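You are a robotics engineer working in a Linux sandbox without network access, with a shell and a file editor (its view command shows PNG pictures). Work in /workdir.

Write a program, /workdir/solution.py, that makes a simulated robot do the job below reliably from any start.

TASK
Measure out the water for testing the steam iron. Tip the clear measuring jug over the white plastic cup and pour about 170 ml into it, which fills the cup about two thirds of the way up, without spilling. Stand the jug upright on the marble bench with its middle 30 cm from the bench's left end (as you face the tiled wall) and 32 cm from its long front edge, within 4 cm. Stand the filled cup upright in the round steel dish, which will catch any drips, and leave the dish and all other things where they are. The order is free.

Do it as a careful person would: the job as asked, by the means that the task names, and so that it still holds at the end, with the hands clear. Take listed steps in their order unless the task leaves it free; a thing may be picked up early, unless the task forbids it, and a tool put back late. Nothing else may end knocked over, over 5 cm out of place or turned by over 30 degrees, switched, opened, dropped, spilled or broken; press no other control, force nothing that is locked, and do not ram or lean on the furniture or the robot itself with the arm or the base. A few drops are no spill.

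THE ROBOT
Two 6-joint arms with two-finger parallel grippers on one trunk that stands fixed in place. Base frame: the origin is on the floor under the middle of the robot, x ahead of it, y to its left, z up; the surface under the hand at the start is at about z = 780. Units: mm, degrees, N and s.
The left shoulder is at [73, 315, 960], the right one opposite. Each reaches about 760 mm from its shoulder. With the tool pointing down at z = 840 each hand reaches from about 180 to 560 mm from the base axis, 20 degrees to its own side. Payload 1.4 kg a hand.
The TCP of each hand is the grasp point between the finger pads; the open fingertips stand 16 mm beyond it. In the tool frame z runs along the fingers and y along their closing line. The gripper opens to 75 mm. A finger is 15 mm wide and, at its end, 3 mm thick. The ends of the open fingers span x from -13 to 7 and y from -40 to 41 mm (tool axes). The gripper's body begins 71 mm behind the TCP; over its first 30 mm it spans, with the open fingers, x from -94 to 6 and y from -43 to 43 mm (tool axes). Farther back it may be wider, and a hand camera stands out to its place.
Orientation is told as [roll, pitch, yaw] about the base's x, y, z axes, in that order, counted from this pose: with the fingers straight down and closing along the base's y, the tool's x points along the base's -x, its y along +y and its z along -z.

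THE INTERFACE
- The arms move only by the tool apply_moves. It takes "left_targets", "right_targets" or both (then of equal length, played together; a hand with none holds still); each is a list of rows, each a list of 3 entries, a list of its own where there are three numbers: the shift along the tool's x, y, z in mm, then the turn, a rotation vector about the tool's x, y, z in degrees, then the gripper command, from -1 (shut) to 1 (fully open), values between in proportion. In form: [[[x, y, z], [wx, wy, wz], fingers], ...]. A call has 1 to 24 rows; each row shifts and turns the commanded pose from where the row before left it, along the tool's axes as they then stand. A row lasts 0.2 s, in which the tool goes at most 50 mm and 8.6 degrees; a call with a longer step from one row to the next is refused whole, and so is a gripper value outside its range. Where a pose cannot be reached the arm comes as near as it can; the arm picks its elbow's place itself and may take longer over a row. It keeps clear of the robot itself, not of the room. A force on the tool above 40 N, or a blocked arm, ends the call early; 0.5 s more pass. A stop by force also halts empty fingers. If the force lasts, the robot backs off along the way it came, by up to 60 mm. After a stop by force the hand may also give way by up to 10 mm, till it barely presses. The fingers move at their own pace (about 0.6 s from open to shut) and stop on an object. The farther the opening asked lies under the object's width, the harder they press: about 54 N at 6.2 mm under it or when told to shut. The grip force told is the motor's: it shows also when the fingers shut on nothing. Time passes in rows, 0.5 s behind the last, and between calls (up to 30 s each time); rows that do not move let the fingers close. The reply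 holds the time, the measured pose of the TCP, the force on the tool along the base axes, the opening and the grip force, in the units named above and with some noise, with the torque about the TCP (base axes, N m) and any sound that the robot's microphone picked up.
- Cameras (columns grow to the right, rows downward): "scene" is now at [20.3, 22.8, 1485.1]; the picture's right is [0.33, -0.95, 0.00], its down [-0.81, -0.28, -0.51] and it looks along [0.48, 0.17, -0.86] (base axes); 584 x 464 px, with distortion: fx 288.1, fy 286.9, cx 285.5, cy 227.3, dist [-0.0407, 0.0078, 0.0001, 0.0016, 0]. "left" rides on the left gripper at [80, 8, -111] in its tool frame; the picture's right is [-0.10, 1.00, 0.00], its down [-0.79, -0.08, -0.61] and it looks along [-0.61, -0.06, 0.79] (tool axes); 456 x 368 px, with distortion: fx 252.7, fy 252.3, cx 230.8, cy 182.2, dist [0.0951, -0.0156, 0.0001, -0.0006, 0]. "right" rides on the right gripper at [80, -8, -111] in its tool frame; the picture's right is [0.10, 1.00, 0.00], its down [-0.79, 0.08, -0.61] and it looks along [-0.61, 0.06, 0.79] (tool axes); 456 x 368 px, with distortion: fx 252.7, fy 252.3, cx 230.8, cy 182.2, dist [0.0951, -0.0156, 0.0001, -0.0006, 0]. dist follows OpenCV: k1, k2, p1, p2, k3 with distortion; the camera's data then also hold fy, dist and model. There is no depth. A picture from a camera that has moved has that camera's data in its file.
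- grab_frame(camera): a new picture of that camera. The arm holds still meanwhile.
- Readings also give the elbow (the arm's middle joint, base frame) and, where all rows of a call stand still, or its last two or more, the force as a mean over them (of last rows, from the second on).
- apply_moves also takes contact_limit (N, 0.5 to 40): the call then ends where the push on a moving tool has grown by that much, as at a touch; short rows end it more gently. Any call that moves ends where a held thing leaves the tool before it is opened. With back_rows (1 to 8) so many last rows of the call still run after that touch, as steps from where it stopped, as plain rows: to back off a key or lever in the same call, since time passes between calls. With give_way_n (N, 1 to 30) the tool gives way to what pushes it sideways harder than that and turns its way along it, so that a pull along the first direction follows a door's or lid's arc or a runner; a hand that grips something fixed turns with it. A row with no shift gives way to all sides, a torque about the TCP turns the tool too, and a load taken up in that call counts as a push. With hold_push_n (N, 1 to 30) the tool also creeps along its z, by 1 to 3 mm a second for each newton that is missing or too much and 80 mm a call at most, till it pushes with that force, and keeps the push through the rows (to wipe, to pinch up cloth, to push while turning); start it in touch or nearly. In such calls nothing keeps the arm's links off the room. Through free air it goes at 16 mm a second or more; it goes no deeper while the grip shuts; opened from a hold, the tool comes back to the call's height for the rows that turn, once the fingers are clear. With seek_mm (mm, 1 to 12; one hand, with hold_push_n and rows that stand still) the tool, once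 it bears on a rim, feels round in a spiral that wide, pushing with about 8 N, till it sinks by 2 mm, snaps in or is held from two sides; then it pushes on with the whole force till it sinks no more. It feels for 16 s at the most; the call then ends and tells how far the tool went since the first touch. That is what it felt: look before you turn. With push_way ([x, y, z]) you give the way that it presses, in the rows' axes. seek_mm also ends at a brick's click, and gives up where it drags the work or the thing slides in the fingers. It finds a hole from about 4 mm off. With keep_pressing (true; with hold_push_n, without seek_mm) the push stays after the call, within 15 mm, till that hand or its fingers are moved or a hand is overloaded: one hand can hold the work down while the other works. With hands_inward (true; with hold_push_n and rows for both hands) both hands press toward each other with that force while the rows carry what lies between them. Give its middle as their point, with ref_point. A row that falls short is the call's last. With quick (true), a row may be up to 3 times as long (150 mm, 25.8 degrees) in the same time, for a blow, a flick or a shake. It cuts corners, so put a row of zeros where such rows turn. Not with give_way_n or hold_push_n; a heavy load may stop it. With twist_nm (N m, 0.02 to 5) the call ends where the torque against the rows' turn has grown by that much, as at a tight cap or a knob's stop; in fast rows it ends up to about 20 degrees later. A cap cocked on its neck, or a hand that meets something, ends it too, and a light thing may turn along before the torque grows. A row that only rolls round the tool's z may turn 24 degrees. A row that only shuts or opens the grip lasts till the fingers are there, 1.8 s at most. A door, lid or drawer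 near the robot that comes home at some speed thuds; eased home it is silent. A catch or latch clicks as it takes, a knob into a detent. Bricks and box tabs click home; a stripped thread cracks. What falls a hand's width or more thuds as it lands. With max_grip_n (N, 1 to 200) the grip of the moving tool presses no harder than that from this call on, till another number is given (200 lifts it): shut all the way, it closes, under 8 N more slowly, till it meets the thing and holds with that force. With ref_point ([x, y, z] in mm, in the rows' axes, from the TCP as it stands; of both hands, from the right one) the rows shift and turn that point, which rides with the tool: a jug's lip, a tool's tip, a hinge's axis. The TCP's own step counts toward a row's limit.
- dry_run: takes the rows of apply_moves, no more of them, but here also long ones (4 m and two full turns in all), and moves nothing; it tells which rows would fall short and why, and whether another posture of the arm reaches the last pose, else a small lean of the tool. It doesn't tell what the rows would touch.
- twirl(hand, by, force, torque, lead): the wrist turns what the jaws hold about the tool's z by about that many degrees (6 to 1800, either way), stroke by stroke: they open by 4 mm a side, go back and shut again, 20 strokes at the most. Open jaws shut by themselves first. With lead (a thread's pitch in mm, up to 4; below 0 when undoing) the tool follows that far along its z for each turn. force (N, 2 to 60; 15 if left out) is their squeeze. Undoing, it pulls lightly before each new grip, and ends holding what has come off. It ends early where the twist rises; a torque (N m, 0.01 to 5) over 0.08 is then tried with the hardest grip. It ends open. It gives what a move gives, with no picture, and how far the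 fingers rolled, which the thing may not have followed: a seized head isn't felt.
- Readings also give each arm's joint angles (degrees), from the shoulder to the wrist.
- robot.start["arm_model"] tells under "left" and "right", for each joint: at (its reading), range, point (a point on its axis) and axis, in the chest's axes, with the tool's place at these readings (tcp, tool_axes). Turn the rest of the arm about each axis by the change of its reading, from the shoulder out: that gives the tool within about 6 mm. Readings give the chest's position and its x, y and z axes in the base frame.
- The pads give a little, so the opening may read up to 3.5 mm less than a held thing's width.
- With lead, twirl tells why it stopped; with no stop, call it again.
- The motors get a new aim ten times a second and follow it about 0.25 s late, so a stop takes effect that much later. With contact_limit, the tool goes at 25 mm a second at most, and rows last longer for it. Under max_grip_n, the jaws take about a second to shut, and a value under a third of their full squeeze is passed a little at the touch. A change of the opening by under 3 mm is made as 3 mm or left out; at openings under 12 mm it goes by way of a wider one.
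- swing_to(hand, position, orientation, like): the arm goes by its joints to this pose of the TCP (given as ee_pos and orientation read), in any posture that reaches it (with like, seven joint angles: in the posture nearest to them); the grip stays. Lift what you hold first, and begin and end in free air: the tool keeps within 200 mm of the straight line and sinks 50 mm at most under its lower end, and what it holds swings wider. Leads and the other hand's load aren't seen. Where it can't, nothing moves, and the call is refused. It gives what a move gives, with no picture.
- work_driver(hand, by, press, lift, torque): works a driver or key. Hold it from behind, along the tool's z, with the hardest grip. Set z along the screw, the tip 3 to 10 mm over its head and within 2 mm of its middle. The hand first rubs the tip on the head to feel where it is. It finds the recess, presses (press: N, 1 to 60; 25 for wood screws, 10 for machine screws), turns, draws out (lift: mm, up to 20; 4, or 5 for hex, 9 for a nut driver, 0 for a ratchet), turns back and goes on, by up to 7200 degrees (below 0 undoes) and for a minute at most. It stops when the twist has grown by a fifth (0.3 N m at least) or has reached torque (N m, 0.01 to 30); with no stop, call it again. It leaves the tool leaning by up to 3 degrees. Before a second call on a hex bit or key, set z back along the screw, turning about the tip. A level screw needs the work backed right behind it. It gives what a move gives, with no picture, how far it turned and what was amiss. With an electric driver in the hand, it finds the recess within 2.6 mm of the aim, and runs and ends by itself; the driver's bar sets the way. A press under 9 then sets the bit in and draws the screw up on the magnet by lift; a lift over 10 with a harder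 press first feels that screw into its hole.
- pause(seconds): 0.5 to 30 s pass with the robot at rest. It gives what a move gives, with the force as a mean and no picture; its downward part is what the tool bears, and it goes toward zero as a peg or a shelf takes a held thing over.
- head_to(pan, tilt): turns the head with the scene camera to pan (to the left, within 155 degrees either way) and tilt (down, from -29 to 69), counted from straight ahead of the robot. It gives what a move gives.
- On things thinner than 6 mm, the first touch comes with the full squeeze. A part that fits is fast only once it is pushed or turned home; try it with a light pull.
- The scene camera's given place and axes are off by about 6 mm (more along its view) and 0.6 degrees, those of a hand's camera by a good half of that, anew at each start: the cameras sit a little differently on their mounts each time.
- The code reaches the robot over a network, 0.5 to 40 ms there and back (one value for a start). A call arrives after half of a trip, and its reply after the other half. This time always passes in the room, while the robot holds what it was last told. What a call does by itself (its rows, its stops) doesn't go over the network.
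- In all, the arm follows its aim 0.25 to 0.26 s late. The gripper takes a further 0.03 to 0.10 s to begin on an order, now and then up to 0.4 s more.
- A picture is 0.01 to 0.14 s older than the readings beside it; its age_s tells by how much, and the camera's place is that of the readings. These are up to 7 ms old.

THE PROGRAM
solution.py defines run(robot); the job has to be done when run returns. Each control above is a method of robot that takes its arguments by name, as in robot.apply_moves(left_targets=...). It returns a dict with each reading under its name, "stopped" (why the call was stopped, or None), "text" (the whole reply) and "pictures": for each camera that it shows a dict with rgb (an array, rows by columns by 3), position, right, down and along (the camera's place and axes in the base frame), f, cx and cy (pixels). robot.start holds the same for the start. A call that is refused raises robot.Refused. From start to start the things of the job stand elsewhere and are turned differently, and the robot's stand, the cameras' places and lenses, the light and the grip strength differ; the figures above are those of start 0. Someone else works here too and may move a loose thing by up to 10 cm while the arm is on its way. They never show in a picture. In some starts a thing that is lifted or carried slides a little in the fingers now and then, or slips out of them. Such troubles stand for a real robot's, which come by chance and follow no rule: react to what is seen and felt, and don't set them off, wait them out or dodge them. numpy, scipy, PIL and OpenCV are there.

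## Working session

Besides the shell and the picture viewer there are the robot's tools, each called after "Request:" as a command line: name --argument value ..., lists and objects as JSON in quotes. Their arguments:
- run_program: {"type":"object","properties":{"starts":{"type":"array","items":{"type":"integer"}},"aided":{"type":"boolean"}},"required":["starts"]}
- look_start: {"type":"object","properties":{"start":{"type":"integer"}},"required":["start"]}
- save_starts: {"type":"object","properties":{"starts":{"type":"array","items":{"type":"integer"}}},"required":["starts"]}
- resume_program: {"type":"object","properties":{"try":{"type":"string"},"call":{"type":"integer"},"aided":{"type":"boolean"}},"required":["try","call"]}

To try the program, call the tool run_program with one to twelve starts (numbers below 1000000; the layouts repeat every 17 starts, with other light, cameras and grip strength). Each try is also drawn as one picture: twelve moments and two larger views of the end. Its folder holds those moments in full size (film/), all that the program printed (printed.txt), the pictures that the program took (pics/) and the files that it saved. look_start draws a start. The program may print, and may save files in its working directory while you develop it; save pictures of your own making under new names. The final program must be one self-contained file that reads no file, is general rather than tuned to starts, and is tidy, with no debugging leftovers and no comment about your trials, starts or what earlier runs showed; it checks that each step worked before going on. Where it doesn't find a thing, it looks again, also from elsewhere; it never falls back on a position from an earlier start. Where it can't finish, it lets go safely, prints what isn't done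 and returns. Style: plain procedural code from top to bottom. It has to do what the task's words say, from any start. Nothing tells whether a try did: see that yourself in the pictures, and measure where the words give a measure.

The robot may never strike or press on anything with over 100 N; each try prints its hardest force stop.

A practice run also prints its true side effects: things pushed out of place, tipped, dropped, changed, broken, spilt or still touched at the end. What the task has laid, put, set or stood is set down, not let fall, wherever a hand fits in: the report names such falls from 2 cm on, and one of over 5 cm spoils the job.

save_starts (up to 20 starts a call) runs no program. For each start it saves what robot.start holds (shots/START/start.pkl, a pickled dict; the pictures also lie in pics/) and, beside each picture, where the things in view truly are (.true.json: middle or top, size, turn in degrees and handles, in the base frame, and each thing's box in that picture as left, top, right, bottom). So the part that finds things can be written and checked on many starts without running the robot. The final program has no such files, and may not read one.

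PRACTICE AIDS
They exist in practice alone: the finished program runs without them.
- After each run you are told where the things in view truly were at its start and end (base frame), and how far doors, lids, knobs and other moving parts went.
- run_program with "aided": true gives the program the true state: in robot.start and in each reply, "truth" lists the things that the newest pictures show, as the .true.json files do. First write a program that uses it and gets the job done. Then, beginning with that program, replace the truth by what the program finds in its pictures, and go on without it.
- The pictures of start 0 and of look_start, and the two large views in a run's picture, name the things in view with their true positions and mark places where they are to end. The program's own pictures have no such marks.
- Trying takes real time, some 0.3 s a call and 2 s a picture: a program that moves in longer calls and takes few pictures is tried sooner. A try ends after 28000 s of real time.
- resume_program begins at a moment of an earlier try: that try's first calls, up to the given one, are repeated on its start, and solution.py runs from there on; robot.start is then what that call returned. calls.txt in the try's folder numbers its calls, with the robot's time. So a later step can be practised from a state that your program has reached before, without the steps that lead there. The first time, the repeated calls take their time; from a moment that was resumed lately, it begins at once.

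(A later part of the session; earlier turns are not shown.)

View /tmp/m.png

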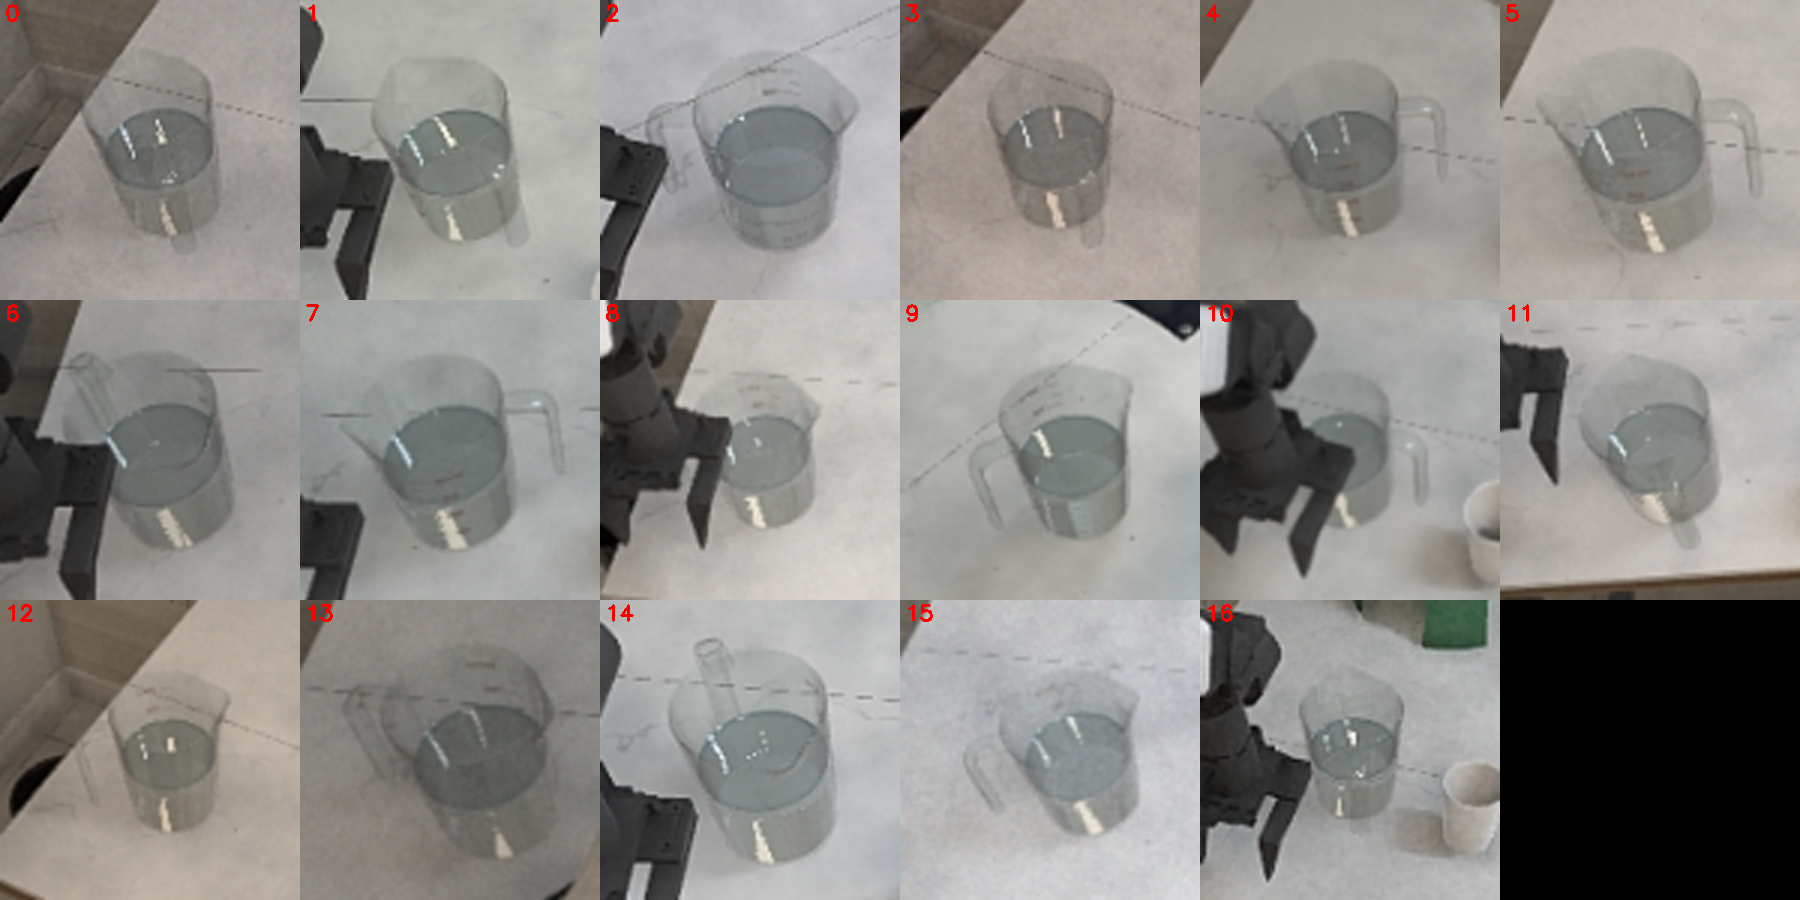

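Request:
look_start --start 13

```text
clock: 0.0
left_ee_pos: [398.3, 302.0, 886.1]
left_orientation: [0.4, -0.4, -0.1]
left_contact_force: [0.5, -0.2, 0.7]
left_torque: [0.02, -0.02, 0.05]
left_width: 75.1
left_gripper_force: 0.1
left_joint angles: [-0.1, 26.6, 0.0, 93.2, 59.9, 90.4, -0.2]
left_elbow: [198.1, 299.8, 1196.2]
right_ee_pos: [399.0, -302.5, 884.7]
right_orientation: [-0.4, -0.4, 0.0]
right_contact_force: [-0.2, -0.9, 0.5]
right_torque: [0.01, -0.03, -0.01]
right_width: 75.1
right_gripper_force: 0.1
right_joint angles: [-0.2, 26.8, 0.0, 93.2, 59.6, 90.4, -0.2]
right_elbow: [199.0, -300.1, 1196.0]
chest position: [0.1, -0.1, 960.0]
chest axes: [[1.0, 0.0, 0.0], [0.0, 1.0, 0.0], [0.0, 0.0, 1.0]]
head pan, tilt: [52.3, 60.1]
pictures: runs/002_start13/pics/000_scene.png, runs/002_start13/pics/000_right.png, runs/002_start13/pics/000_left.png
```

View /workdir/runs/002_start13/pics/000_scene.png

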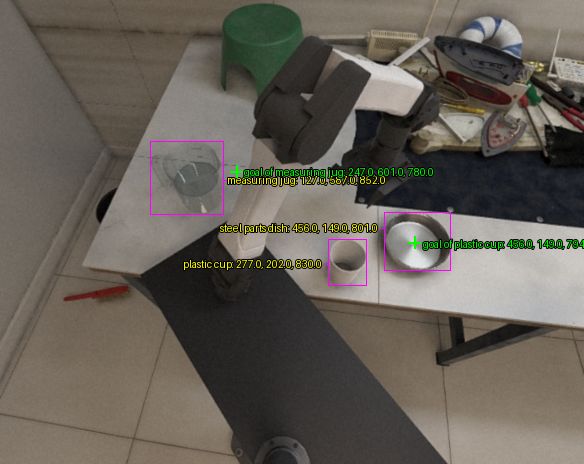

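```bash
mkdir -p /workdir/dev; cd /workdir/dev; cat > base.py <<'EOF'
import numpy as np, cv2, pickle, time
from scipy.spatial.transform import Rotation as Rot
np.set_printoptions(precision=1, suppress=True, linewidth=200)
R0 = np.diag([-1., 1., -1.])
def rot(axis, deg):
    a = np.asarray(axis, float)
    return Rot.from_rotvec(a / np.linalg.norm(a) * np.radians(deg)).as_matrix()
def pose_of(r, h):
    return np.array(r[h + '_ee_pos'], float), Rot.from_euler('xyz', r[h + '_orientation'], degrees=True).as_matrix() @ R0
def rpy(R):
    return Rot.from_matrix(R @ R0).as_euler('xyz', degrees=True)
def toolR(yaw, tilt):
    return rot([0, 0, 1], yaw) @ rot([0, 1, 0], -tilt) @ R0
def rows_to(p0, Ra, p1, Rb, g, step=30., turn=6.):
    rv = Rot.from_matrix(Ra.T @ Rb).as_rotvec()
    n = max(1, int(np.ceil(max(np.linalg.norm(p1 - p0) / step, np.degrees(np.linalg.norm(rv)) / turn))))
    out = []
    R = Ra
    dR = Rot.from_rotvec(rv / n).as_matrix()
    for i in range(n):
        out.append([list(map(float, R.T @ (p1 - p0) / n)), list(map(float, np.degrees(rv / n))), g])
        R = R @ dR
    return out
EOF
cat > e1.py <<'EOF'
def run(robot):
    r = robot.start
    print([k for k in r])
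    cmd = {h: pose_of(r, h) for h in ('left', 'right')}
    log = []
    def go(h, p, R, g=1, **kw):
        p = np.array(p, float)
        rows = rows_to(*cmd[h], p, R, g) + [[[0, 0, 0], [0, 0, 0], g]]
        for i in range(0, len(rows), 24):
            t = time.time()
            r = robot.apply_moves(**{h + '_targets': rows[i:i + 24]}, **kw)
            print('rows', len(rows[i:i+24]), 'clock', r['clock'], 'wall', round(time.time() - t, 2), 'pics', list(r.get('pictures', {})), r['stopped'])
        cmd[h] = (p, R)
        q, Q = pose_of(r, h)
        print(h, 'err', q - p, np.degrees(Rot.from_matrix(Q @ R.T).as_rotvec()), r[h + '_joint angles'], r[h + '_contact_force'])
        return r
    def grab(c):
        t = time.time()
        r = robot.grab_frame(camera=c)
        print('grab', c, r.get('clock'), round(time.time() - t, 2), list(r))
        log.append(dict(r))
        return r
    tr = {t['name']: t for t in r['truth']}
    print(tr)
    jug = np.array(tr['measuring jug']['centre'])
    cup = np.array(tr['plastic cup']['centre'])
    def look(h, cam, tgt):
        d = np.array(tgt, float) - cam
        yaw = np.degrees(np.arctan2(d[1], d[0]))
        tilt = np.degrees(np.arctan2(np.hypot(d[0], d[1]), -d[2])) - 18
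        R = toolR(yaw, tilt)
        p = np.array(cam) - R @ np.array([80, 8 if h == 'left' else -8, -111.])
        r = go(h, p, R)
        grab(h)
        return r
    p, R = cmd['left']
    r = go('left', p + [0, 0, 100], R)
    print(r['text'])
    print(robot.dry_run(left_targets=[[[-400, 0, 0], [0, 0, 0], 1]]))
    look('left', jug + [-200, 60, 200], jug)
    look('left', jug + [-230, 0, 110], jug)
    look('left', jug + [-260, 0, 60], jug)
    look('left', jug + [-200, 0, 200], jug)
    look('left', jug + [-100, 0, 270], jug)
    grab('scene')
    p, R = cmd['right']
    r = go('right', p + [0, 0, 100], R)
    look('right', cup + [-140, -120, 200], cup)
    look('right', cup + [-160, -130, 90], cup)
    look('right', cup + [-50, -50, 240], cup)
    r = robot.head_to(pan=15, tilt=50)
    print(r['text'], list(r['pictures']))
    grab('scene')
    pickle.dump(log, open('log.pkl', 'wb'))
EOF
cat base.py e1.py > ../solution.py
```

```text
(no output)
```

Request:
run_program --starts '[4]' --aided true

```text
start 4: the program ran to its end; ended at 20 s after 22 calls; force stops 0; side effects: none; picture: runs/003_start4/film.png
truly, at the start (base frame, mm): measuring jug middle [542.0, 297.0, 852.0], turned -71.0 degrees; plastic cup middle [526.0, 62.0, 830.0], turned -68.0 degrees; marble bench top top [710.0, 160.0, 780.0], turned -90.0 degrees; screw dish top [412.0, -232.0, 794.0], turned -121.0 degrees; steel parts dish middle [412.0, -232.0, 801.0], turned -121.0 degrees; iron heel cover middle [842.0, -393.0, 813.0], turned -112.0 degrees
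truly, at the end (base frame, mm): measuring jug middle [542.0, 297.0, 852.0], turned -71.0 degrees; plastic cup middle [526.0, 62.0, 830.0], turned -68.0 degrees; marble bench top top [710.0, 160.0, 780.0], turned -90.0 degrees; steel parts dish middle [412.0, -232.0, 801.0], turned -121.0 degrees; large fibre router front antenna middle [914.0, 21.0, 838.0], turned to 4.4 degrees (shut 4.0, open 95.0)
truly, parts that move: large fibre router front antenna turns from 4 (shut) to 95 (open) degrees: 4.4 at the start, 4.4 to 4.4 on the way, 4.4 at the end

rows 6 clock 6.3 wall 0.61 pics [] None
left err [-0.5  0.8 -1.5] [-0.1  0.4 -0.2] [1.9, -2.9, 0.0, 125.8, 11.1, 91.1, 1.3] [2.2, 1.1, 0.3]
grab left None 0.96 ['stopped', 'text', 'taken', 'truth', 'pictures']
rows 4 clock 7.7 wall 0.49 pics [] None
left err [-0.4  0.7 -0.9] [-0.2  0.6 -0.1] [2.3, -12.8, 0.0, 148.0, -13.6, 91.9, 1.3] [2.9, 0.5, 0.8]
grab left None 0.48 ['stopped', 'text', 'taken', 'truth', 'pictures']
rows 7 clock 9.7 wall 0.68 pics [] None
left err [-1.4 -0.6  1.1] [ 0.2 -0.4 -0.2] [1.9, 12.9, 0.0, 89.4, 50.4, 90.9, 1.4] [-4.0, -0.1, -2.4]
grab left None 0.5 ['stopped', 'text', 'taken', 'truth', 'pictures']
rows 6 clock 11.1 wall 0.45 pics [] None
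left err [-23.5  -0.9  -6. ] [  0.3 -10.7  -0.3] [1.6, 43.1, 0.0, 37.4, 86.5, 90.6, 1.4] [-2.8, -0.7, -1.3]
grab left None 0.45 ['stopped', 'text', 'taken', 'truth', 'pictures']
grab scene None 0.62 ['stopped', 'text', 'taken', 'truth', 'pictures']
rows 5 clock 12.7 wall 0.59 pics [] None
right err [-0.5  0.1 -5.2] [0.  0.8 0. ] [-0.3, 25.2, 0.0, 74.0, 81.7, 90.3, -0.2] [-2.1, 0.0, -2.5]
rows 13 clock 15.9 wall 1.02 pics [] None
right err [ 0.1 -1.6  3.8] [ 0.4  0.1 -0.4] [38.0, 49.5, 0.0, 37.9, 67.8, 88.8, -1.8] [-5.6, -5.2, -2.9]
grab right None 0.59 ['stopped', 'text', 'taken', 'truth', 'pictures']
rows 5 clock 17.4 wall 0.51 pics [] None
right err [ 1.8 -0.8 -5.2] [-0.5  0.8 -0. ] [38.1, 27.3, 0.0, 99.5, 5.7, 89.2, -0.6] [4.4, 2.9, 0.1]
grab right None 0.68 ['stopped', 'text', 'taken', 'truth', 'pictures']
rows 10 clock 19.0 wall 0.59 pics [] None
right err [-31.3 -29.1 -34.7] [ 17.1 -18.9  -3.4] [38.3, 64.4, 0.0, 19.6, 72.1, 89.2, -3.0] [5.0, 3.2, 0.6]
grab right None 0.47 ['stopped', 'text', 'taken', 'truth', 'pictures']
clock: 20.2
left_ee_pos: [502.9, 288.4, 1008.0]
left_orientation: [0.3, -12.9, -0.2]
left_contact_force: [-2.0, -0.3, -0.7]
left_torque: [0.03, -0.07, 0.04]
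left_width: 74.9
left_gripper_force: 0.1
left_joint angles: [1.6, 43.2, 0.0, 37.4, 86.5, 90.6, 1.4]
left_elbow: [260.0, 293.9, 1153.0]
right_ee_pos: [494.5, 43.8, 919.0]
right_orientation: [-0.6, -23.9, 41.7]
right_contact_force: [5.5, 3.3, -0.1]
right_torque: [-0.04, 0.08, -0.03]
right_width: 74.9
right_gripper_force: 0.1
right_joint angles: [38.3, 64.7, 0.0, 19.7, 71.7, 89.2, -3.0]
right_elbow: [263.0, -139.0, 1073.0]
chest position: [0.0, 0.1, 959.9]
chest axes: [[1.0, 0.0, 0.0], [0.0, 1.0, 0.0], [0.0, 0.0, 1.0]]
head pan, tilt: [15.0, 49.9] []
grab scene None 0.61 ['stopped', 'text', 'taken', 'truth', 'pictures']
```

```bash
cd /workdir/runs/003_start4; ls . pics film; head -c 2500 printed.txt | tail -c 1300; cat calls.txt | cut -c1-150 | head -12; python3 -c "
import pickle,cv2,numpy as np
L=pickle.load(open('log.pkl','rb'))
print(L[0]['text'],L[0]['taken'])
ims=[p['rgb'][:,:,::-1] for l in L for c,p in l['pictures'].items() if c!='scene']
cv2.imwrite('/tmp/m.png',np.vstack([np.hstack(ims[:4]),np.hstack(ims[4:8])]))
"
```

```text
.:
calls.txt
film
film.png
log.pkl
pics
printed.txt
solution.py

film:
00_0s.png
01_0s.png
02_6s.png
03_6s.png
04_11s.png
05_11s.png
06_17s.png
07_17s.png
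08_20s.png
09_20s.png
10_20s.png
11_20s.png

pics:
000_left.json
000_left.png
000_right.json
000_right.png
000_scene.json
000_scene.png
004_left.json
004_left.png
007_left.json
007_left.png
009_left.json
009_left.png
011_left.json
011_left.png
013_left.json
013_left.png
014_scene.json
014_scene.png
017_right.json
017_right.png
020_right.json
020_right.png
022_right.json
022_right.png
024_scene.json
024_scene.png
r', 'centre': [842.0, -393.0, 813.0], 'size': [15.0, 120.0, 126.0], 'yaw': -112.0, 'tilt': 90, 'foot_top_z': [806.0, 821.0]}}
rows 5 clock 1.6 wall 0.54 pics [] None
left err [ 0.3 -1.4 -5.2] [-0.5  0.5  0.1] [-44.8, 25.2, 0.0, 72.7, 81.6, 90.6, -44.7] [-0.3, -2.2, -2.0]
clock: 1.6
left_ee_pos: [288.4, 572.8, 984.4]
left_orientation: [0.7, 0.0, 0.2]
left_contact_force: [-0.3, -2.2, -2.0]
left_torque: [0.04, -0.01, 0.01]
left_width: 74.9
left_gripper_force: 0.1
left_joint angles: [-44.8, 25.2, 0.0, 72.7, 81.6, 90.6, -44.7]
left_elbow: [154.1, 393.0, 1199.1]
right_ee_pos: [396.5, -303.1, 884.5]
right_orientation: [-0.3, 0.1, -0.1]
right_contact_force: [-1.2, -0.3, 0.5]
right_torque: [0.0, 0.02, 0.03]
right_width: 74.9
right_gripper_force: 0.1
right_joint angles: [-0.3, 26.8, 0.0, 93.4, 60.0, 90.3, -0.2]
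right_elbow: [199.0, -301.0, 1195.8]
left joints allow a turn about the tool's z of: [70.0, -170.0]
chest position: [0.0, 0.1, 959.9]
chest axes: [[1.0, 0.0, 0.0], [0.0, 1.0, 0.0], [0.0, 0.0, 1.0]]
head pan, tilt: [12.4, 55.8]
{'stopped': None, 'text': 'left hand would fall short: row 1 (row 1: joint 4 at its end (1 is at the shoulder); short by 341.0 mm and 0.0 degrees; no clear posture reaches the last pose from here)', 'left hand would fall short': 'row 1 (row 1: joint 4 at its e1 1.6 s apply_moves
2 1.6 s dry_run
3 4.5 s apply_moves
4 4.6 s grab_frame
5 6.3 s apply_moves
6 6.3 s grab_frame
7 7.7 s apply_moves
8 7.7 s grab_frame
9 9.7 s apply_moves
10 9.7 s grab_frame
11 11.1 s apply_moves
12 11.1 s grab_frame
taken 
```

View /tmp/m.png

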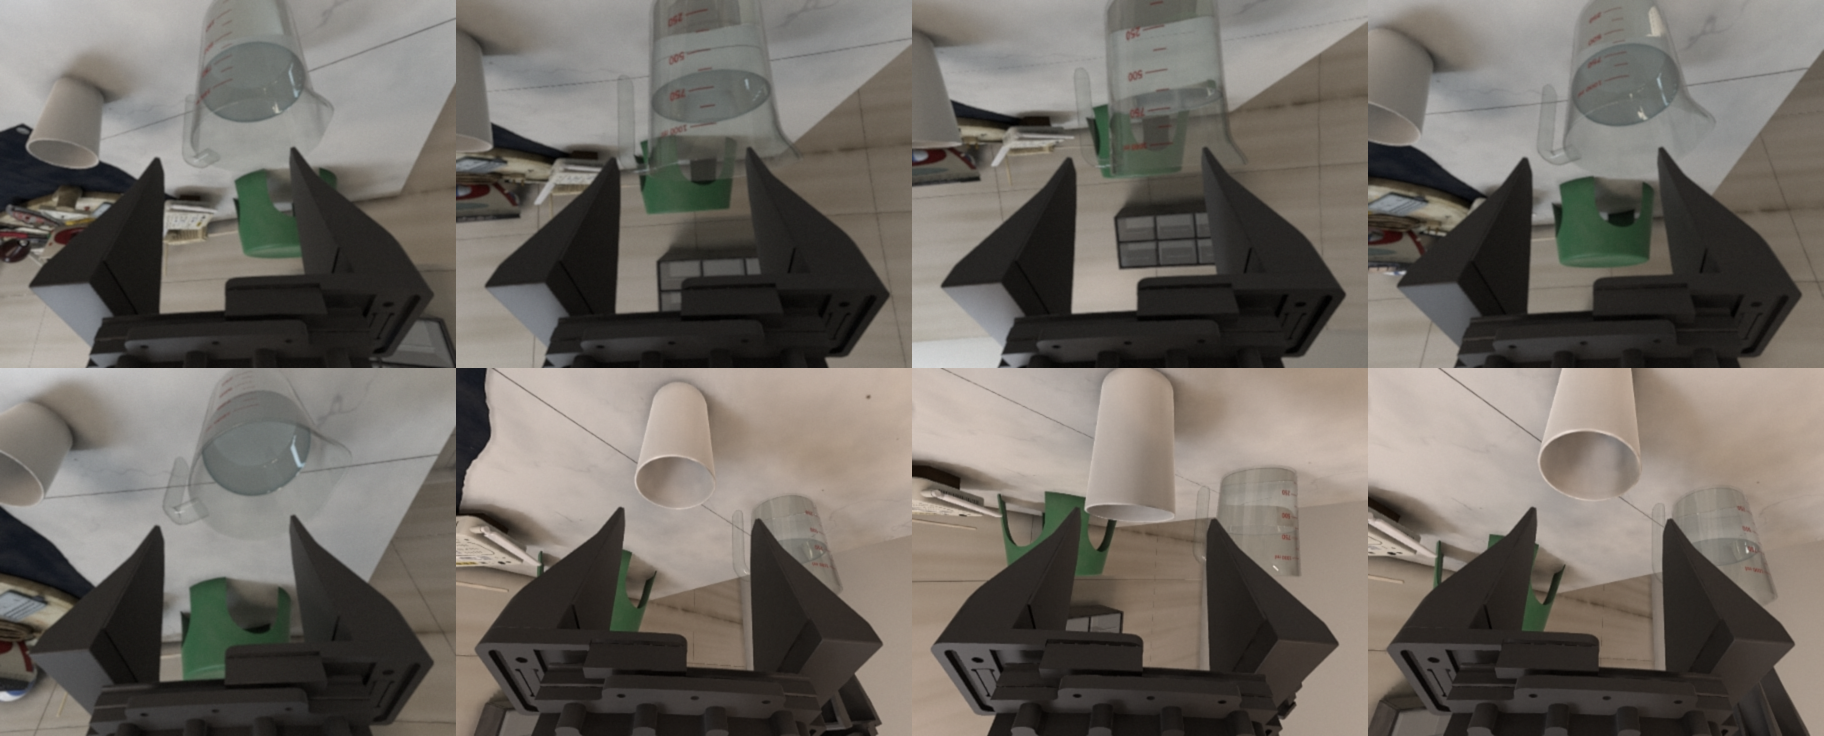

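View /workdir/runs/003_start4/film.png

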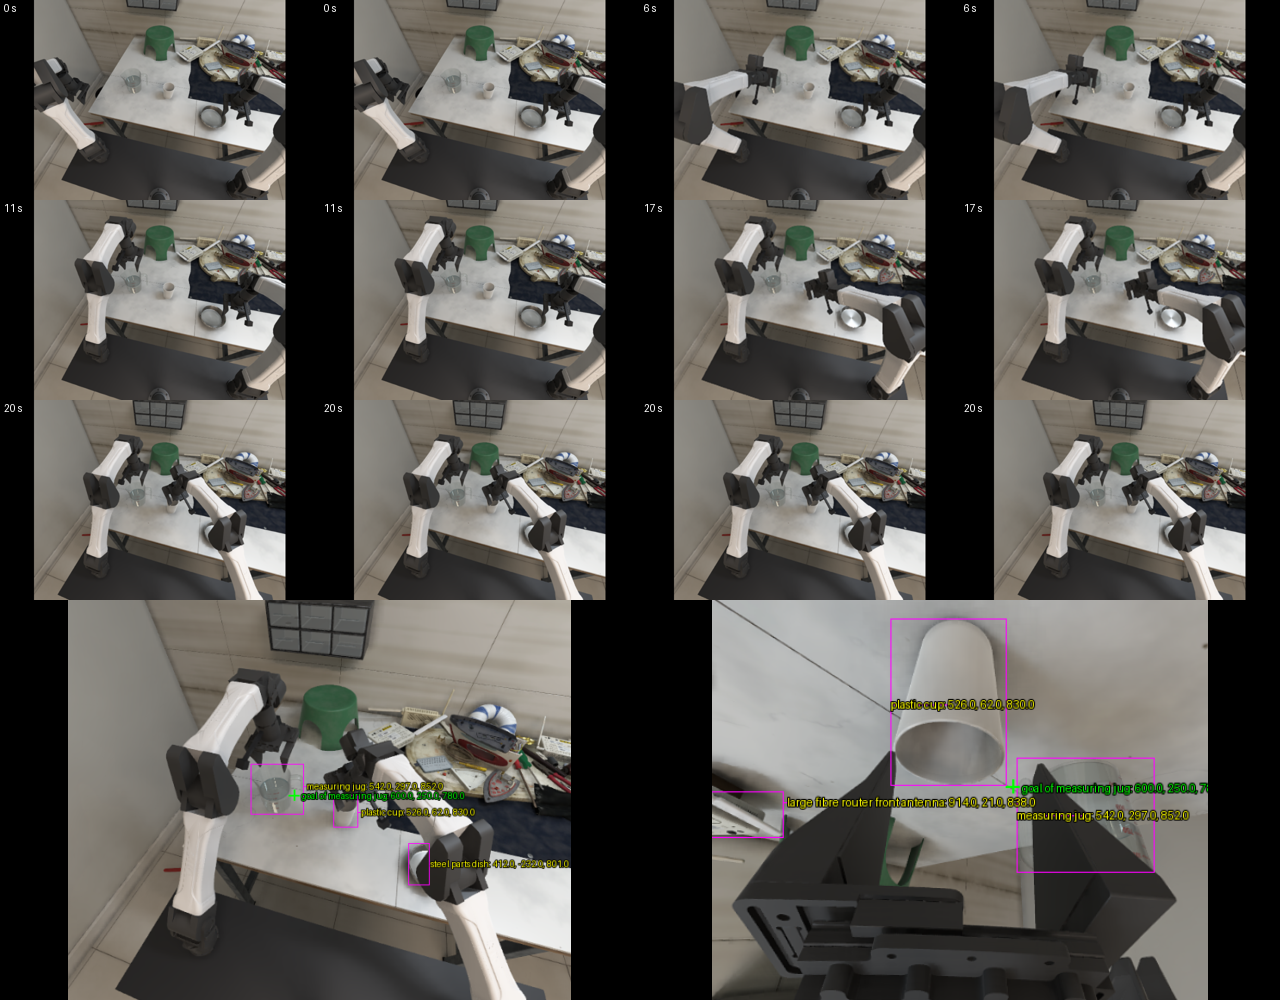

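```bash
cd /workdir/runs/003_start4; python3 -c "
import pickle,cv2,numpy as np
L=pickle.load(open('log.pkl','rb'))
ims=[p['rgb'][:,:,::-1] for l in L for c,p in l['pictures'].items() if c!='scene']
def z(im):
    im=im[0:190,120:370][::-1,::-1]
    im=cv2.resize(im,None,fx=3.2,fy=3.2,interpolation=cv2.INTER_CUBIC).astype(float)
    return np.clip((im-60)*2.0,0,255).astype(np.uint8)
cv2.imwrite('/tmp/m.png',np.vstack([np.hstack([z(ims[1]),z(ims[2])]),np.hstack([z(ims[3]),z(ims[4])])]))
"; grep -n "joints allow" printed.txt; sed -n 1p printed.txt
```

```text
22:left joints allow a turn about the tool's z of: [70.0, -170.0]
['stopped', 'text', 'clock', 'left_ee_pos', 'left_orientation', 'left_contact_force', 'left_torque', 'left_width', 'left_gripper_force', 'left_joint angles', 'left_elbow', 'right_ee_pos', 'right_orientation', 'right_contact_force', 'right_torque', 'right_width', 'right_gripper_force', 'right_joint angles', 'right_elbow', 'chest position', 'chest axes', 'head pan, tilt', 'truth', 'pictures', 'arm_model']
```

View /tmp/m.png

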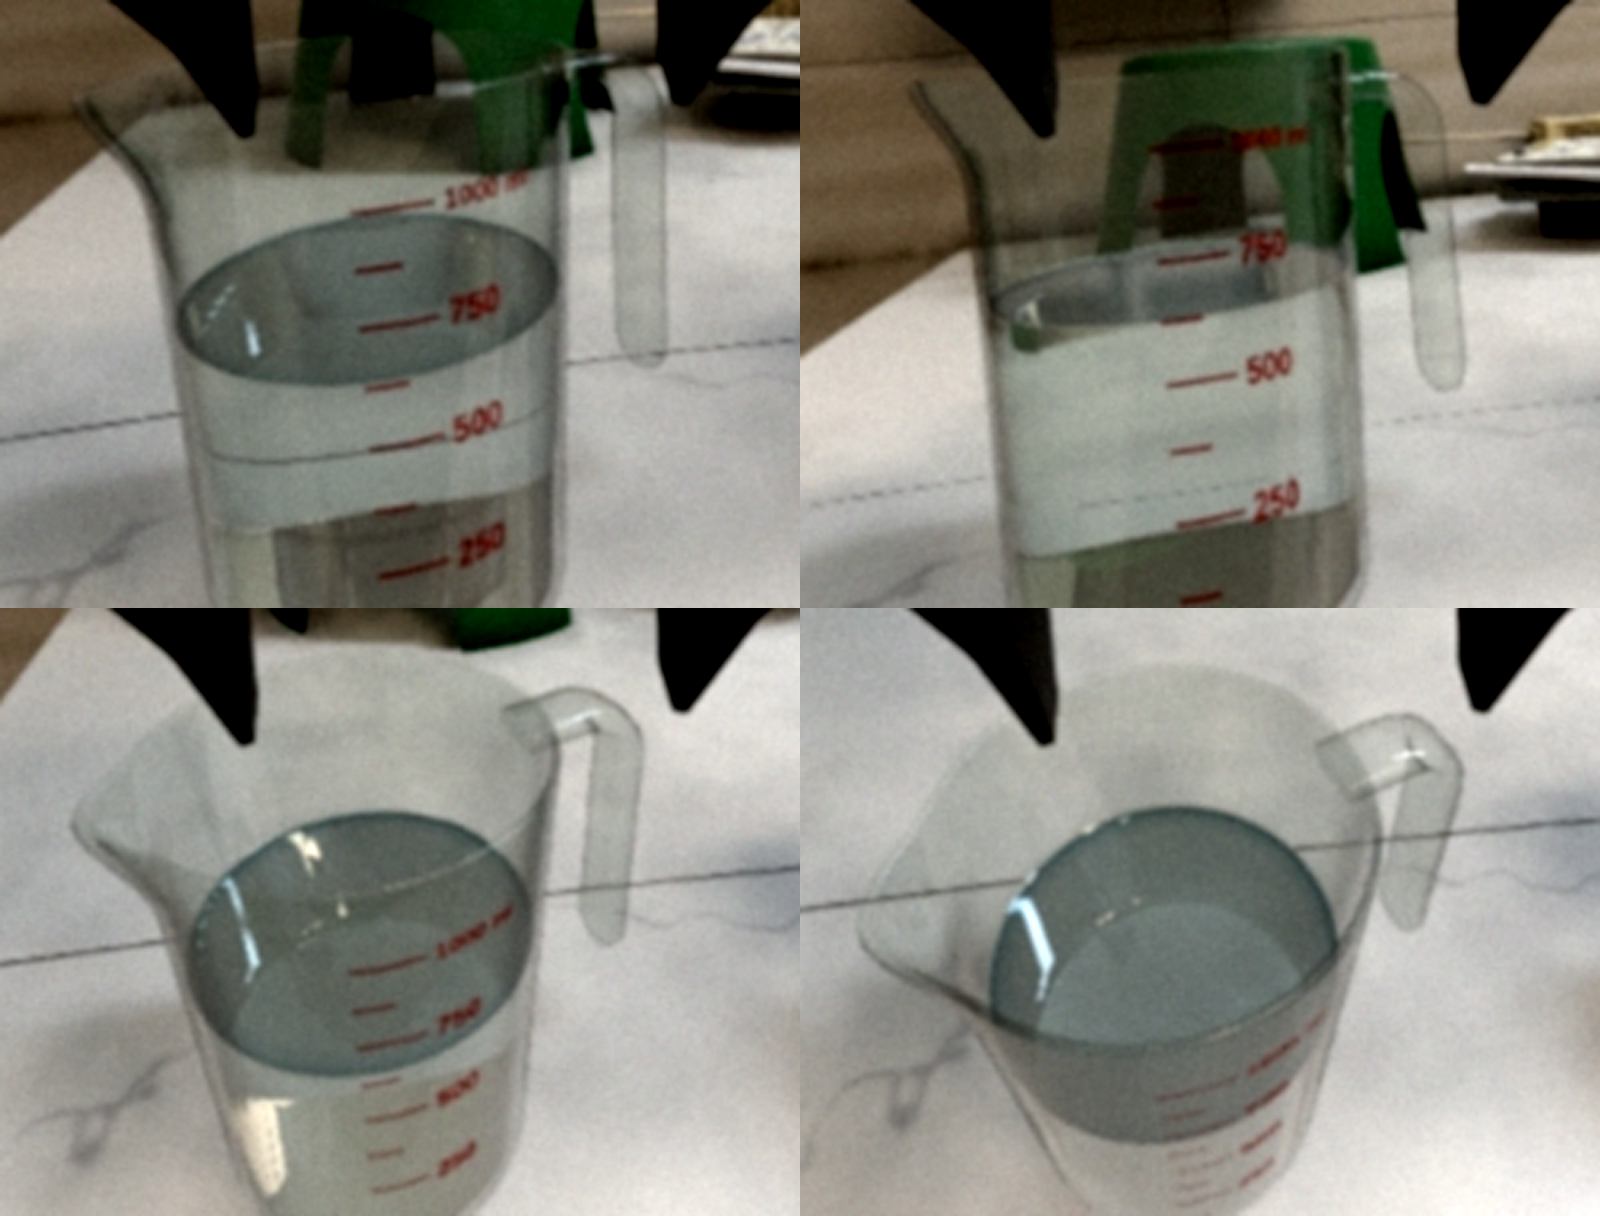

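```bash
cd /workdir/dev; cat >> base.py <<'EOF'

# ---- kinematics (right-arm sign conventions, both arms) ----
L1, L2, L3, L4, OFF = 264.0, 252.2, 74.0, 166.3, 43.8
BASE = {'left': np.array([60., 300., 960.]), 'right': np.array([60., -300., 960.])}
def ik(h, p, R):
    z, x = R[:, 2], R[:, 0]
    W = p - L4 * z - OFF * x - BASE[h]
    az = np.arctan2(W[1], W[0])
    er = np.array([np.cos(az), np.sin(az), 0]); et = np.array([-np.sin(az), np.cos(az), 0])
    q5 = np.degrees(np.arcsin(np.clip(z @ et, -1, 1)))
    pitch = np.arctan2(-z[2], z @ er)
    r = np.hypot(W[0], W[1]) - 20 - L3 * np.cos(pitch); zz = W[2] + L3 * np.sin(pitch)
    d = np.hypot(r, zz)
    stretch = L1 + L2 - d
    dd = np.clip(d, 30, L1 + L2 - 1e-6)
    a1 = np.arctan2(zz, r) + np.arccos((L1**2 + dd**2 - L2**2) / (2 * L1 * dd))
    bend = np.pi - np.arccos((L1**2 + L2**2 - dd**2) / (2 * L1 * L2))
    q2 = 90 - np.degrees(a1); q3 = np.degrees(bend) + 13.8
    q4 = np.degrees(pitch + a1 - bend) - 13.8
    x0 = -(np.sin(pitch) * er + np.cos(pitch) * np.array([0, 0, 1.]))
    q6 = np.degrees(np.arctan2(np.cross(x0, x) @ z, x0 @ x))
    return np.array([np.degrees(az), q2, q3, q4, q5, q6]), stretch
def margin(h, p, R):
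    q, s = ik(h, p, R)
    return min(s, 175 - q[2], 88 - abs(q[3]), 88 - abs(q[4]), 118 - abs(q[5]), q[1] + 88, 118 - q[1])
EOF
python3 -c "
from base import *
for h,p,o,q in [('left',[502.9, 288.4, 1008.0],[0.3, -12.9, -0.2],[1.6, 43.2, 0.0, 37.4, 86.5, 90.6, 1.4]),('right',[494.5, 43.8, 919.0],[-0.6, -23.9, 41.7],[38.3, 64.7, 0.0, 19.7, 71.7, 89.2, -3.0]),('left',[288.4, 572.8, 984.4],[0.7, 0.0, 0.2],[-44.8, 25.2, 0.0, 72.7, 81.6, 90.6, -44.7])]:
    print(ik(h,*pose_of({h+'_ee_pos':p,h+'_orientation':o},h)),q)
"
cat > e2.py <<'EOF'
def run(robot):
    r = robot.start
    cmd = {h: pose_of(r, h) for h in ('left', 'right')}
    log = []
    def go(h, p, R, g=1, **kw):
        p = np.array(p, float)
        rows = rows_to(*cmd[h], p, R, g) + [[[0, 0, 0], [0, 0, 0], g]] * 2
        for i in range(0, len(rows), 24):
            r = robot.apply_moves(**{h + '_targets': rows[i:i + 24]}, **kw)
        cmd[h] = (p, R)
        q, Q = pose_of(r, h)
        print(h, 'err', q - p, np.degrees(Rot.from_matrix(Q @ R.T).as_rotvec()), r[h + '_joint angles'], ik(h, p, R), r['stopped'])
        return r
    def grab(c, r):
        g = robot.grab_frame(camera=c)
        log.append(dict(pic=g['pictures'][c], cam=c, r={k: v for k, v in r.items() if k != 'pictures'}, truth=g['truth']))
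    def look(h, cam, tgt, off=18):
        d = np.array(tgt, float) - cam
        yaw = np.degrees(np.arctan2(d[1], d[0]))
        tilt = np.degrees(np.arctan2(np.hypot(d[0], d[1]), -d[2])) - off
        R = toolR(yaw, tilt)
        p = np.array(cam) - R @ np.array([80, 8 if h == 'left' else -8, -111.])
        r = go(h, p, R)
        grab(h, r)
        return r
    for h in ('left', 'right'):
        p, R = cmd[h]
        go(h, p + [0, 0, 90], R)
    go('left', [400, 150, 985], toolR(0, 0))
    look('right', np.array([420, -110, 1020.]), [420, 150, 1020], 22)
    r = go('left', [400, 150, 985], toolR(0, 0), -1)
    r = go('left', [400, 150, 985], toolR(0, 0), -1)
    grab('right', r); grab('left', r)
    r = go('left', [400, 150, 985], toolR(80, 0), -1)
    grab('right', r)
    r = go('left', [400, 150, 985], toolR(80, 0), 1)
    r = go('left', [400, 150, 985], toolR(80, 0), 1)
    grab('right', r)
    r = go('left', [400, 150, 985], toolR(-90, 0), 1)
    grab('right', r)
    pickle.dump(log, open('log.pkl', 'wb'))
EOF
cat base.py e2.py > ../solution.py
```

```text
(array([-1.6, 43.1, 37.6, 86.4,  0.6, -1.4]), np.float64(11.100425651435614)) [1.6, 43.2, 0.0, 37.4, 86.5, 90.6, 1.4]
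(array([38.4, 64.9, 19.4, 71.9,  0.7, -3. ]), np.float64(0.606481113827158)) [38.3, 64.7, 0.0, 19.7, 71.7, 89.2, -3.0]
(array([44.9, 25.2, 72.7, 81.6,  0.5, 44.7]), np.float64(66.61287527433552)) [-44.8, 25.2, 0.0, 72.7, 81.6, 90.6, -44.7]
```

Request:
run_program --starts '[16]' --aided true

```text
start 16: the program ran to its end; ended at 26 s after 17 calls; force stops 0; side effects: none; picture: runs/004_start16/film.png
truly, at the start (base frame, mm): measuring jug middle [600.0, 232.0, 852.0], turned -157.0 degrees; plastic cup middle [582.0, 80.0, 830.0], turned 141.0 degrees; marble bench top top [760.0, 160.0, 780.0], turned -90.0 degrees; screw dish top [465.0, -233.0, 794.0], turned -99.0 degrees; steel parts dish middle [465.0, -233.0, 801.0], turned -99.0 degrees
truly, at the end (base frame, mm): measuring jug middle [600.0, 232.0, 852.0], turned -157.0 degrees; plastic cup middle [582.0, 80.0, 830.0], turned 141.0 degrees; screw dish top [465.0, -233.0, 794.0], turned -99.0 degrees; steel parts dish middle [465.0, -233.0, 801.0], turned -99.0 degrees
left err [-1.1  0.2 -5.3] [ 0.   0.8 -0.1] [0.3, 25.0, 0.0, 75.0, 81.5, 89.7, -0.4] (array([-0.3, 24.5, 74.5, 81.7, -0.3,  0.3]), np.float64(70.7351090766038)) None
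right err [-0.7  0.1 -6.9] [-0.  1.  0.] [0.2, 25.0, 0.0, 76.6, 79.0, 90.3, -0.3] (array([ 0.1, 24.3, 76. , 79.4, -0.3, -0.4]), np.float64(74.17466017855116)) None
left err [-0.5  0.4  1.2] [-0.3  0.  -0.4] [21.2, 32.8, 0.0, 60.7, 86.3, 89.7, 20.9] (array([-21.3,  33. ,  60.8,  86.2,   0. , -21.3]), np.float64(42.804083930873276)) None
right err [-2.  -3.1 -1.3] [-0.7  0.7 -0.6] [27.6, 14.8, 0.0, 91.2, 25.7, 35.4, -35.3] (array([ 27.7,  15.3,  90.9,  24.8,  55.1, -35.5]), np.float64(112.33194044636633)) None
left err [0.1 0.6 1.1] [-0.2 -0.1 -0.1] [21.2, 32.9, 0.0, 60.7, 86.3, 89.8, 21.1] (array([-21.3,  33. ,  60.8,  86.2,   0. , -21.3]), np.float64(42.804083930873276)) None
left err [0.1 0.6 1.1] [-0.2 -0.1 -0. ] [21.2, 32.9, 0.0, 60.7, 86.3, 89.8, 21.1] (array([-21.3,  33. ,  60.8,  86.2,   0. , -21.3]), np.float64(42.804083930873276)) None
left err [ 0.3 -1.5 -2.3] [ 0.1  0.3 -0.4] [17.2, 20.9, 0.0, 79.2, 80.2, 90.0, 96.8] (array([-17.1,  20.4,  79.3,  80.3,   0. , -97.1]), np.float64(82.0483951168759)) None
left err [ 0.3 -1.1 -2.7] [ 0.   0.1 -0.3] [17.2, 20.7, 0.0, 79.6, 79.9, 90.0, 96.9] (array([-17.1,  20.4,  79.3,  80.3,   0. , -97.1]), np.float64(82.0483951168759)) None
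left err [ 0.3 -1.1 -2.7] [ 0.   0.1 -0.3] [17.2, 20.7, 0.0, 79.6, 79.9, 90.0, 96.9] (array([-17.1,  20.4,  79.3,  80.3,   0. , -97.1]), np.float64(82.0483951168759)) None
left err [ 0.9  1.  -3.2] [0.2 0.3 0.3] [29.5, 27.8, 0.0, 69.5, 83.1, 90.0, -60.2] (array([-29.7,  27.3,  69.5,  83.2,   0. ,  60.3]), np.float64(59.813820182714494)) None
```

```bash
cd /workdir/runs/004_start16; python3 -c "
import pickle,cv2,numpy as np
L=pickle.load(open('log.pkl','rb'))
ims=[np.clip(255*(l['pic']['rgb'][::-1,::-1,::-1]/255.)**0.6,0,255).astype(np.uint8)[120:,40:420] for l in L]
ims=[cv2.resize(i,None,fx=1.5,fy=1.5) for i in ims]
cv2.imwrite('/tmp/m.png',np.vstack([np.hstack(ims[:3]),np.hstack(ims[3:6])]))
"
```

```text
(no output)
```

View /tmp/m.png

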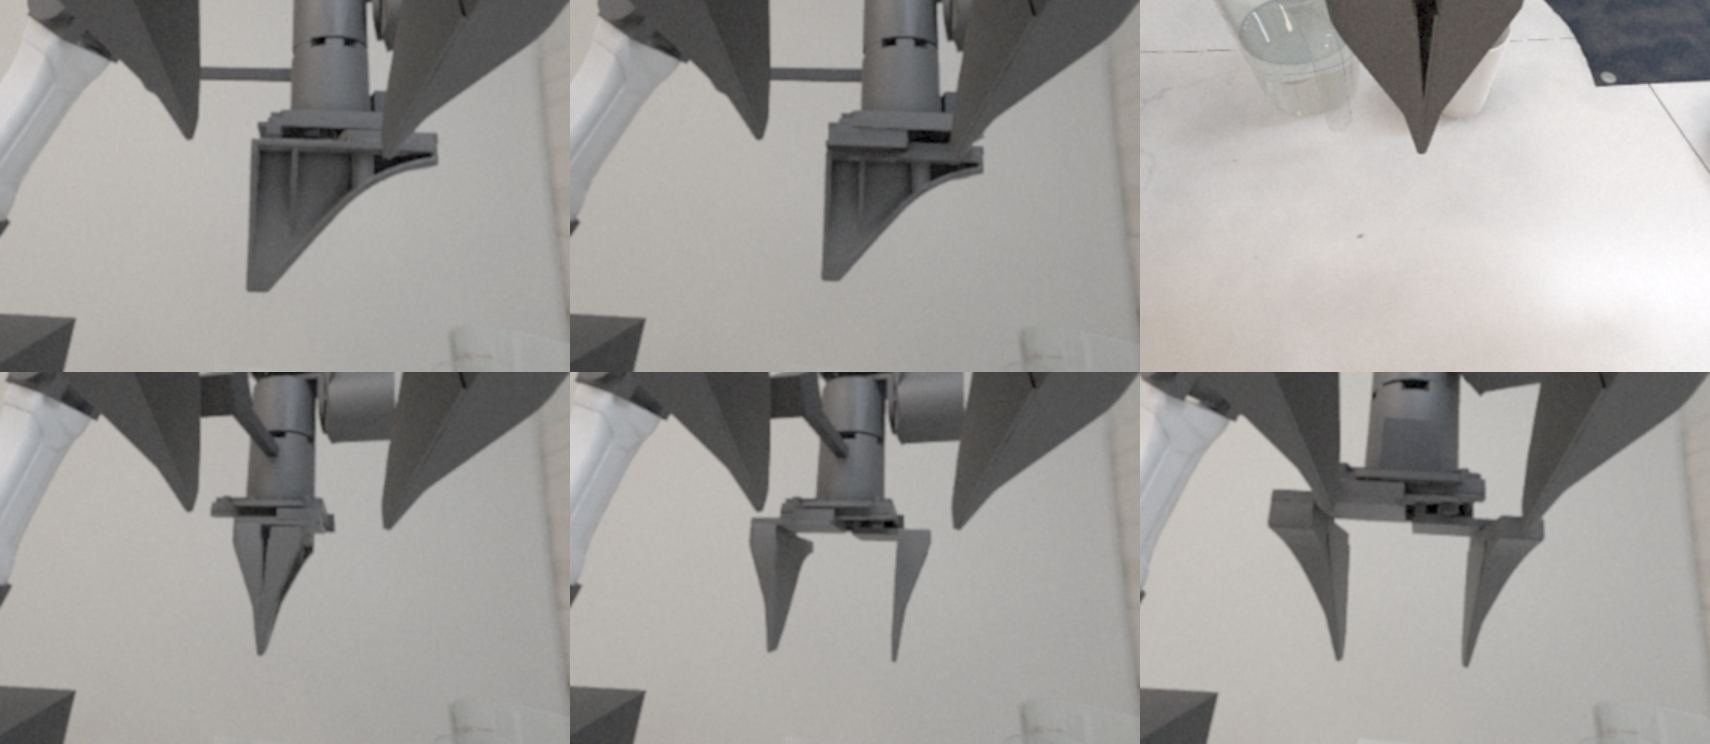

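```bash
cd /workdir/dev; cat > ex.py <<'EOF'

class X:
    def __init__(s, robot):
        s.robot = robot; s.r = robot.start
        s.cmd = {h: pose_of(s.r, h) for h in ('left', 'right')}
        s.g = {'left': 1, 'right': 1}
        s.log = []
        s.tr = {t['name']: t for t in s.r.get('truth', [])}
    def go(s, h, p, R, g=None, step=30, turn=6, rest=2, quiet=False, **kw):
        if g is not None: s.g[h] = g
        g = s.g[h]
        p = np.array(p, float)
        rows = rows_to(*s.cmd[h], p, R, g, step, turn) + [[[0, 0, 0], [0, 0, 0], g]] * rest
        for i in range(0, len(rows), 24):
            r = s.r = s.robot.apply_moves(**{h + '_targets': rows[i:i + 24]}, **kw)
            if r['stopped']: break
        s.cmd[h] = (p, R)
        q, Q = pose_of(r, h)
        if not quiet: print(r['clock'], h, 'at', q, 'err', q - p, np.degrees(Rot.from_matrix(Q @ R.T).as_rotvec()), 'w', r[h + '_width'], r[h + '_gripper_force'], 'F', r[h + '_contact_force'], r[h + '_torque'], 'm %.0f' % margin(h, p, R), r['stopped'] or '')
        return r
    def grip(s, h, g, **kw):
        return s.go(h, *s.cmd[h], g, rest=4, **kw)
    def grab(s, c, show=()):
        g = s.robot.grab_frame(camera=c)
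        s.log.append(dict(pic=g['pictures'][c], cam=c, r={k: v for k, v in s.r.items() if k != 'pictures'}, truth=g.get('truth')))
        for t in g.get('truth', []):
            s.tr[t['name']] = t
            if any(k in t['name'] for k in show): print('   #', len(s.log) - 1, {k: v for k, v in t.items() if k not in ('box', 'size')})
        return g['pictures'][c]
    def look(s, h, cam, tgt, off=18, grab=True):
        d = np.array(tgt, float) - cam
        yaw = np.degrees(np.arctan2(d[1], d[0]))
        tilt = np.degrees(np.arctan2(np.hypot(d[0], d[1]), -d[2])) - off
        R = toolR(yaw, tilt)
        p = np.array(cam) - R @ np.array([80, 8 if h == 'left' else -8, -111.])
        s.go(h, p, R)
        if grab: s.grab(h)
    def save(s):
        pickle.dump(s.log, open('log.pkl', 'wb'))
def hd(a): return np.array([np.cos(np.radians(a)), np.sin(np.radians(a)), 0])
UP = np.array([0, 0, 1.])
EOF
cat > e3.py <<'EOF'
def run(robot):
    x = X(robot)
    J = x.tr['measuring jug']; H = np.array(J['handles'][0]); head = J['yaw'] + 180
    for h in ('left', 'right'):
        p, R = x.cmd[h]
        x.go(h, p + [0, 0, 90], R)
    x.look('right', H + [0, -260, 130], H + hd(head) * 30)
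    R = toolR(head, 45)
    G = H + UP * 10
    x.go('left', G - R[:, 2] * 110, R); x.grab('left')
    x.go('left', G - R[:, 2] * 50, R); x.grab('left')
    x.go('left', G, R, step=10); x.grab('left'); x.grab('right', ['jug'])
    x.grip('left', -1); x.grab('left'); x.grab('right', ['jug'])
    x.go('left', G + UP * 40, R, step=5); x.grab('left'); x.grab('right', ['jug'])
    for i in range(2):
        x.r = robot.pause(seconds=5); x.grab('right', ['jug'])
    x.grab('left')
    R2 = toolR(head, 15)
    x.go('left', G + UP * 100, R2, step=5, turn=2); x.grab('left'); x.grab('right', ['jug'])
    x.go('left', G + UP * 40, R, step=5, turn=2); x.grab('right', ['jug'])
    x.go('left', G + UP * 0, R, step=5, turn=2); x.grab('right', ['jug'])
    x.grip('left', 1); x.grab('right', ['jug'])
    x.save()
EOF
cat base.py ex.py e3.py > ../solution.py
cat > mont.py <<'EOF'
import sys, pickle, cv2, numpy as np, glob
def last(): return sorted(glob.glob('/workdir/runs/*'))[-1]
def mont(ims, cols, out='/tmp/m.png', scale=1):
    h = max(i.shape[0] for i in ims); w = max(i.shape[1] for i in ims)
    rows = -(-len(ims) // cols)
    M = np.zeros((rows * h, cols * w, 3), np.uint8)
    for k, i in enumerate(ims):
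        M[k // cols * h:k // cols * h + i.shape[0], k % cols * w:k % cols * w + i.shape[1]] = i
    if scale != 1: M = cv2.resize(M, None, fx=scale, fy=scale, interpolation=cv2.INTER_CUBIC if scale > 1 else cv2.INTER_AREA)
    cv2.imwrite(out, M)
if __name__ == '__main__':
    d = last() if sys.argv[1] == '-' else glob.glob('/workdir/runs/%03d_*' % int(sys.argv[1]))[0]
    L = pickle.load(open(d + '/log.pkl', 'rb'))
    idx = list(eval(sys.argv[2]))
    ims = []
    for k in idx:
        im = L[k]['pic']['rgb'][:, :, ::-1]
        if L[k]['cam'] != 'scene': im = im[::-1, ::-1]
        if len(sys.argv) > 5: im = eval('im[' + sys.argv[5] + ']')
        im = im.copy(); cv2.putText(im, str(k), (4, 16), 0, .55, (0, 255, 255), 1); ims.append(im)
    mont(ims, int(sys.argv[3]), scale=float(sys.argv[4]) if len(sys.argv) > 4 else 1)
EOF
```

```text
(no output)
```

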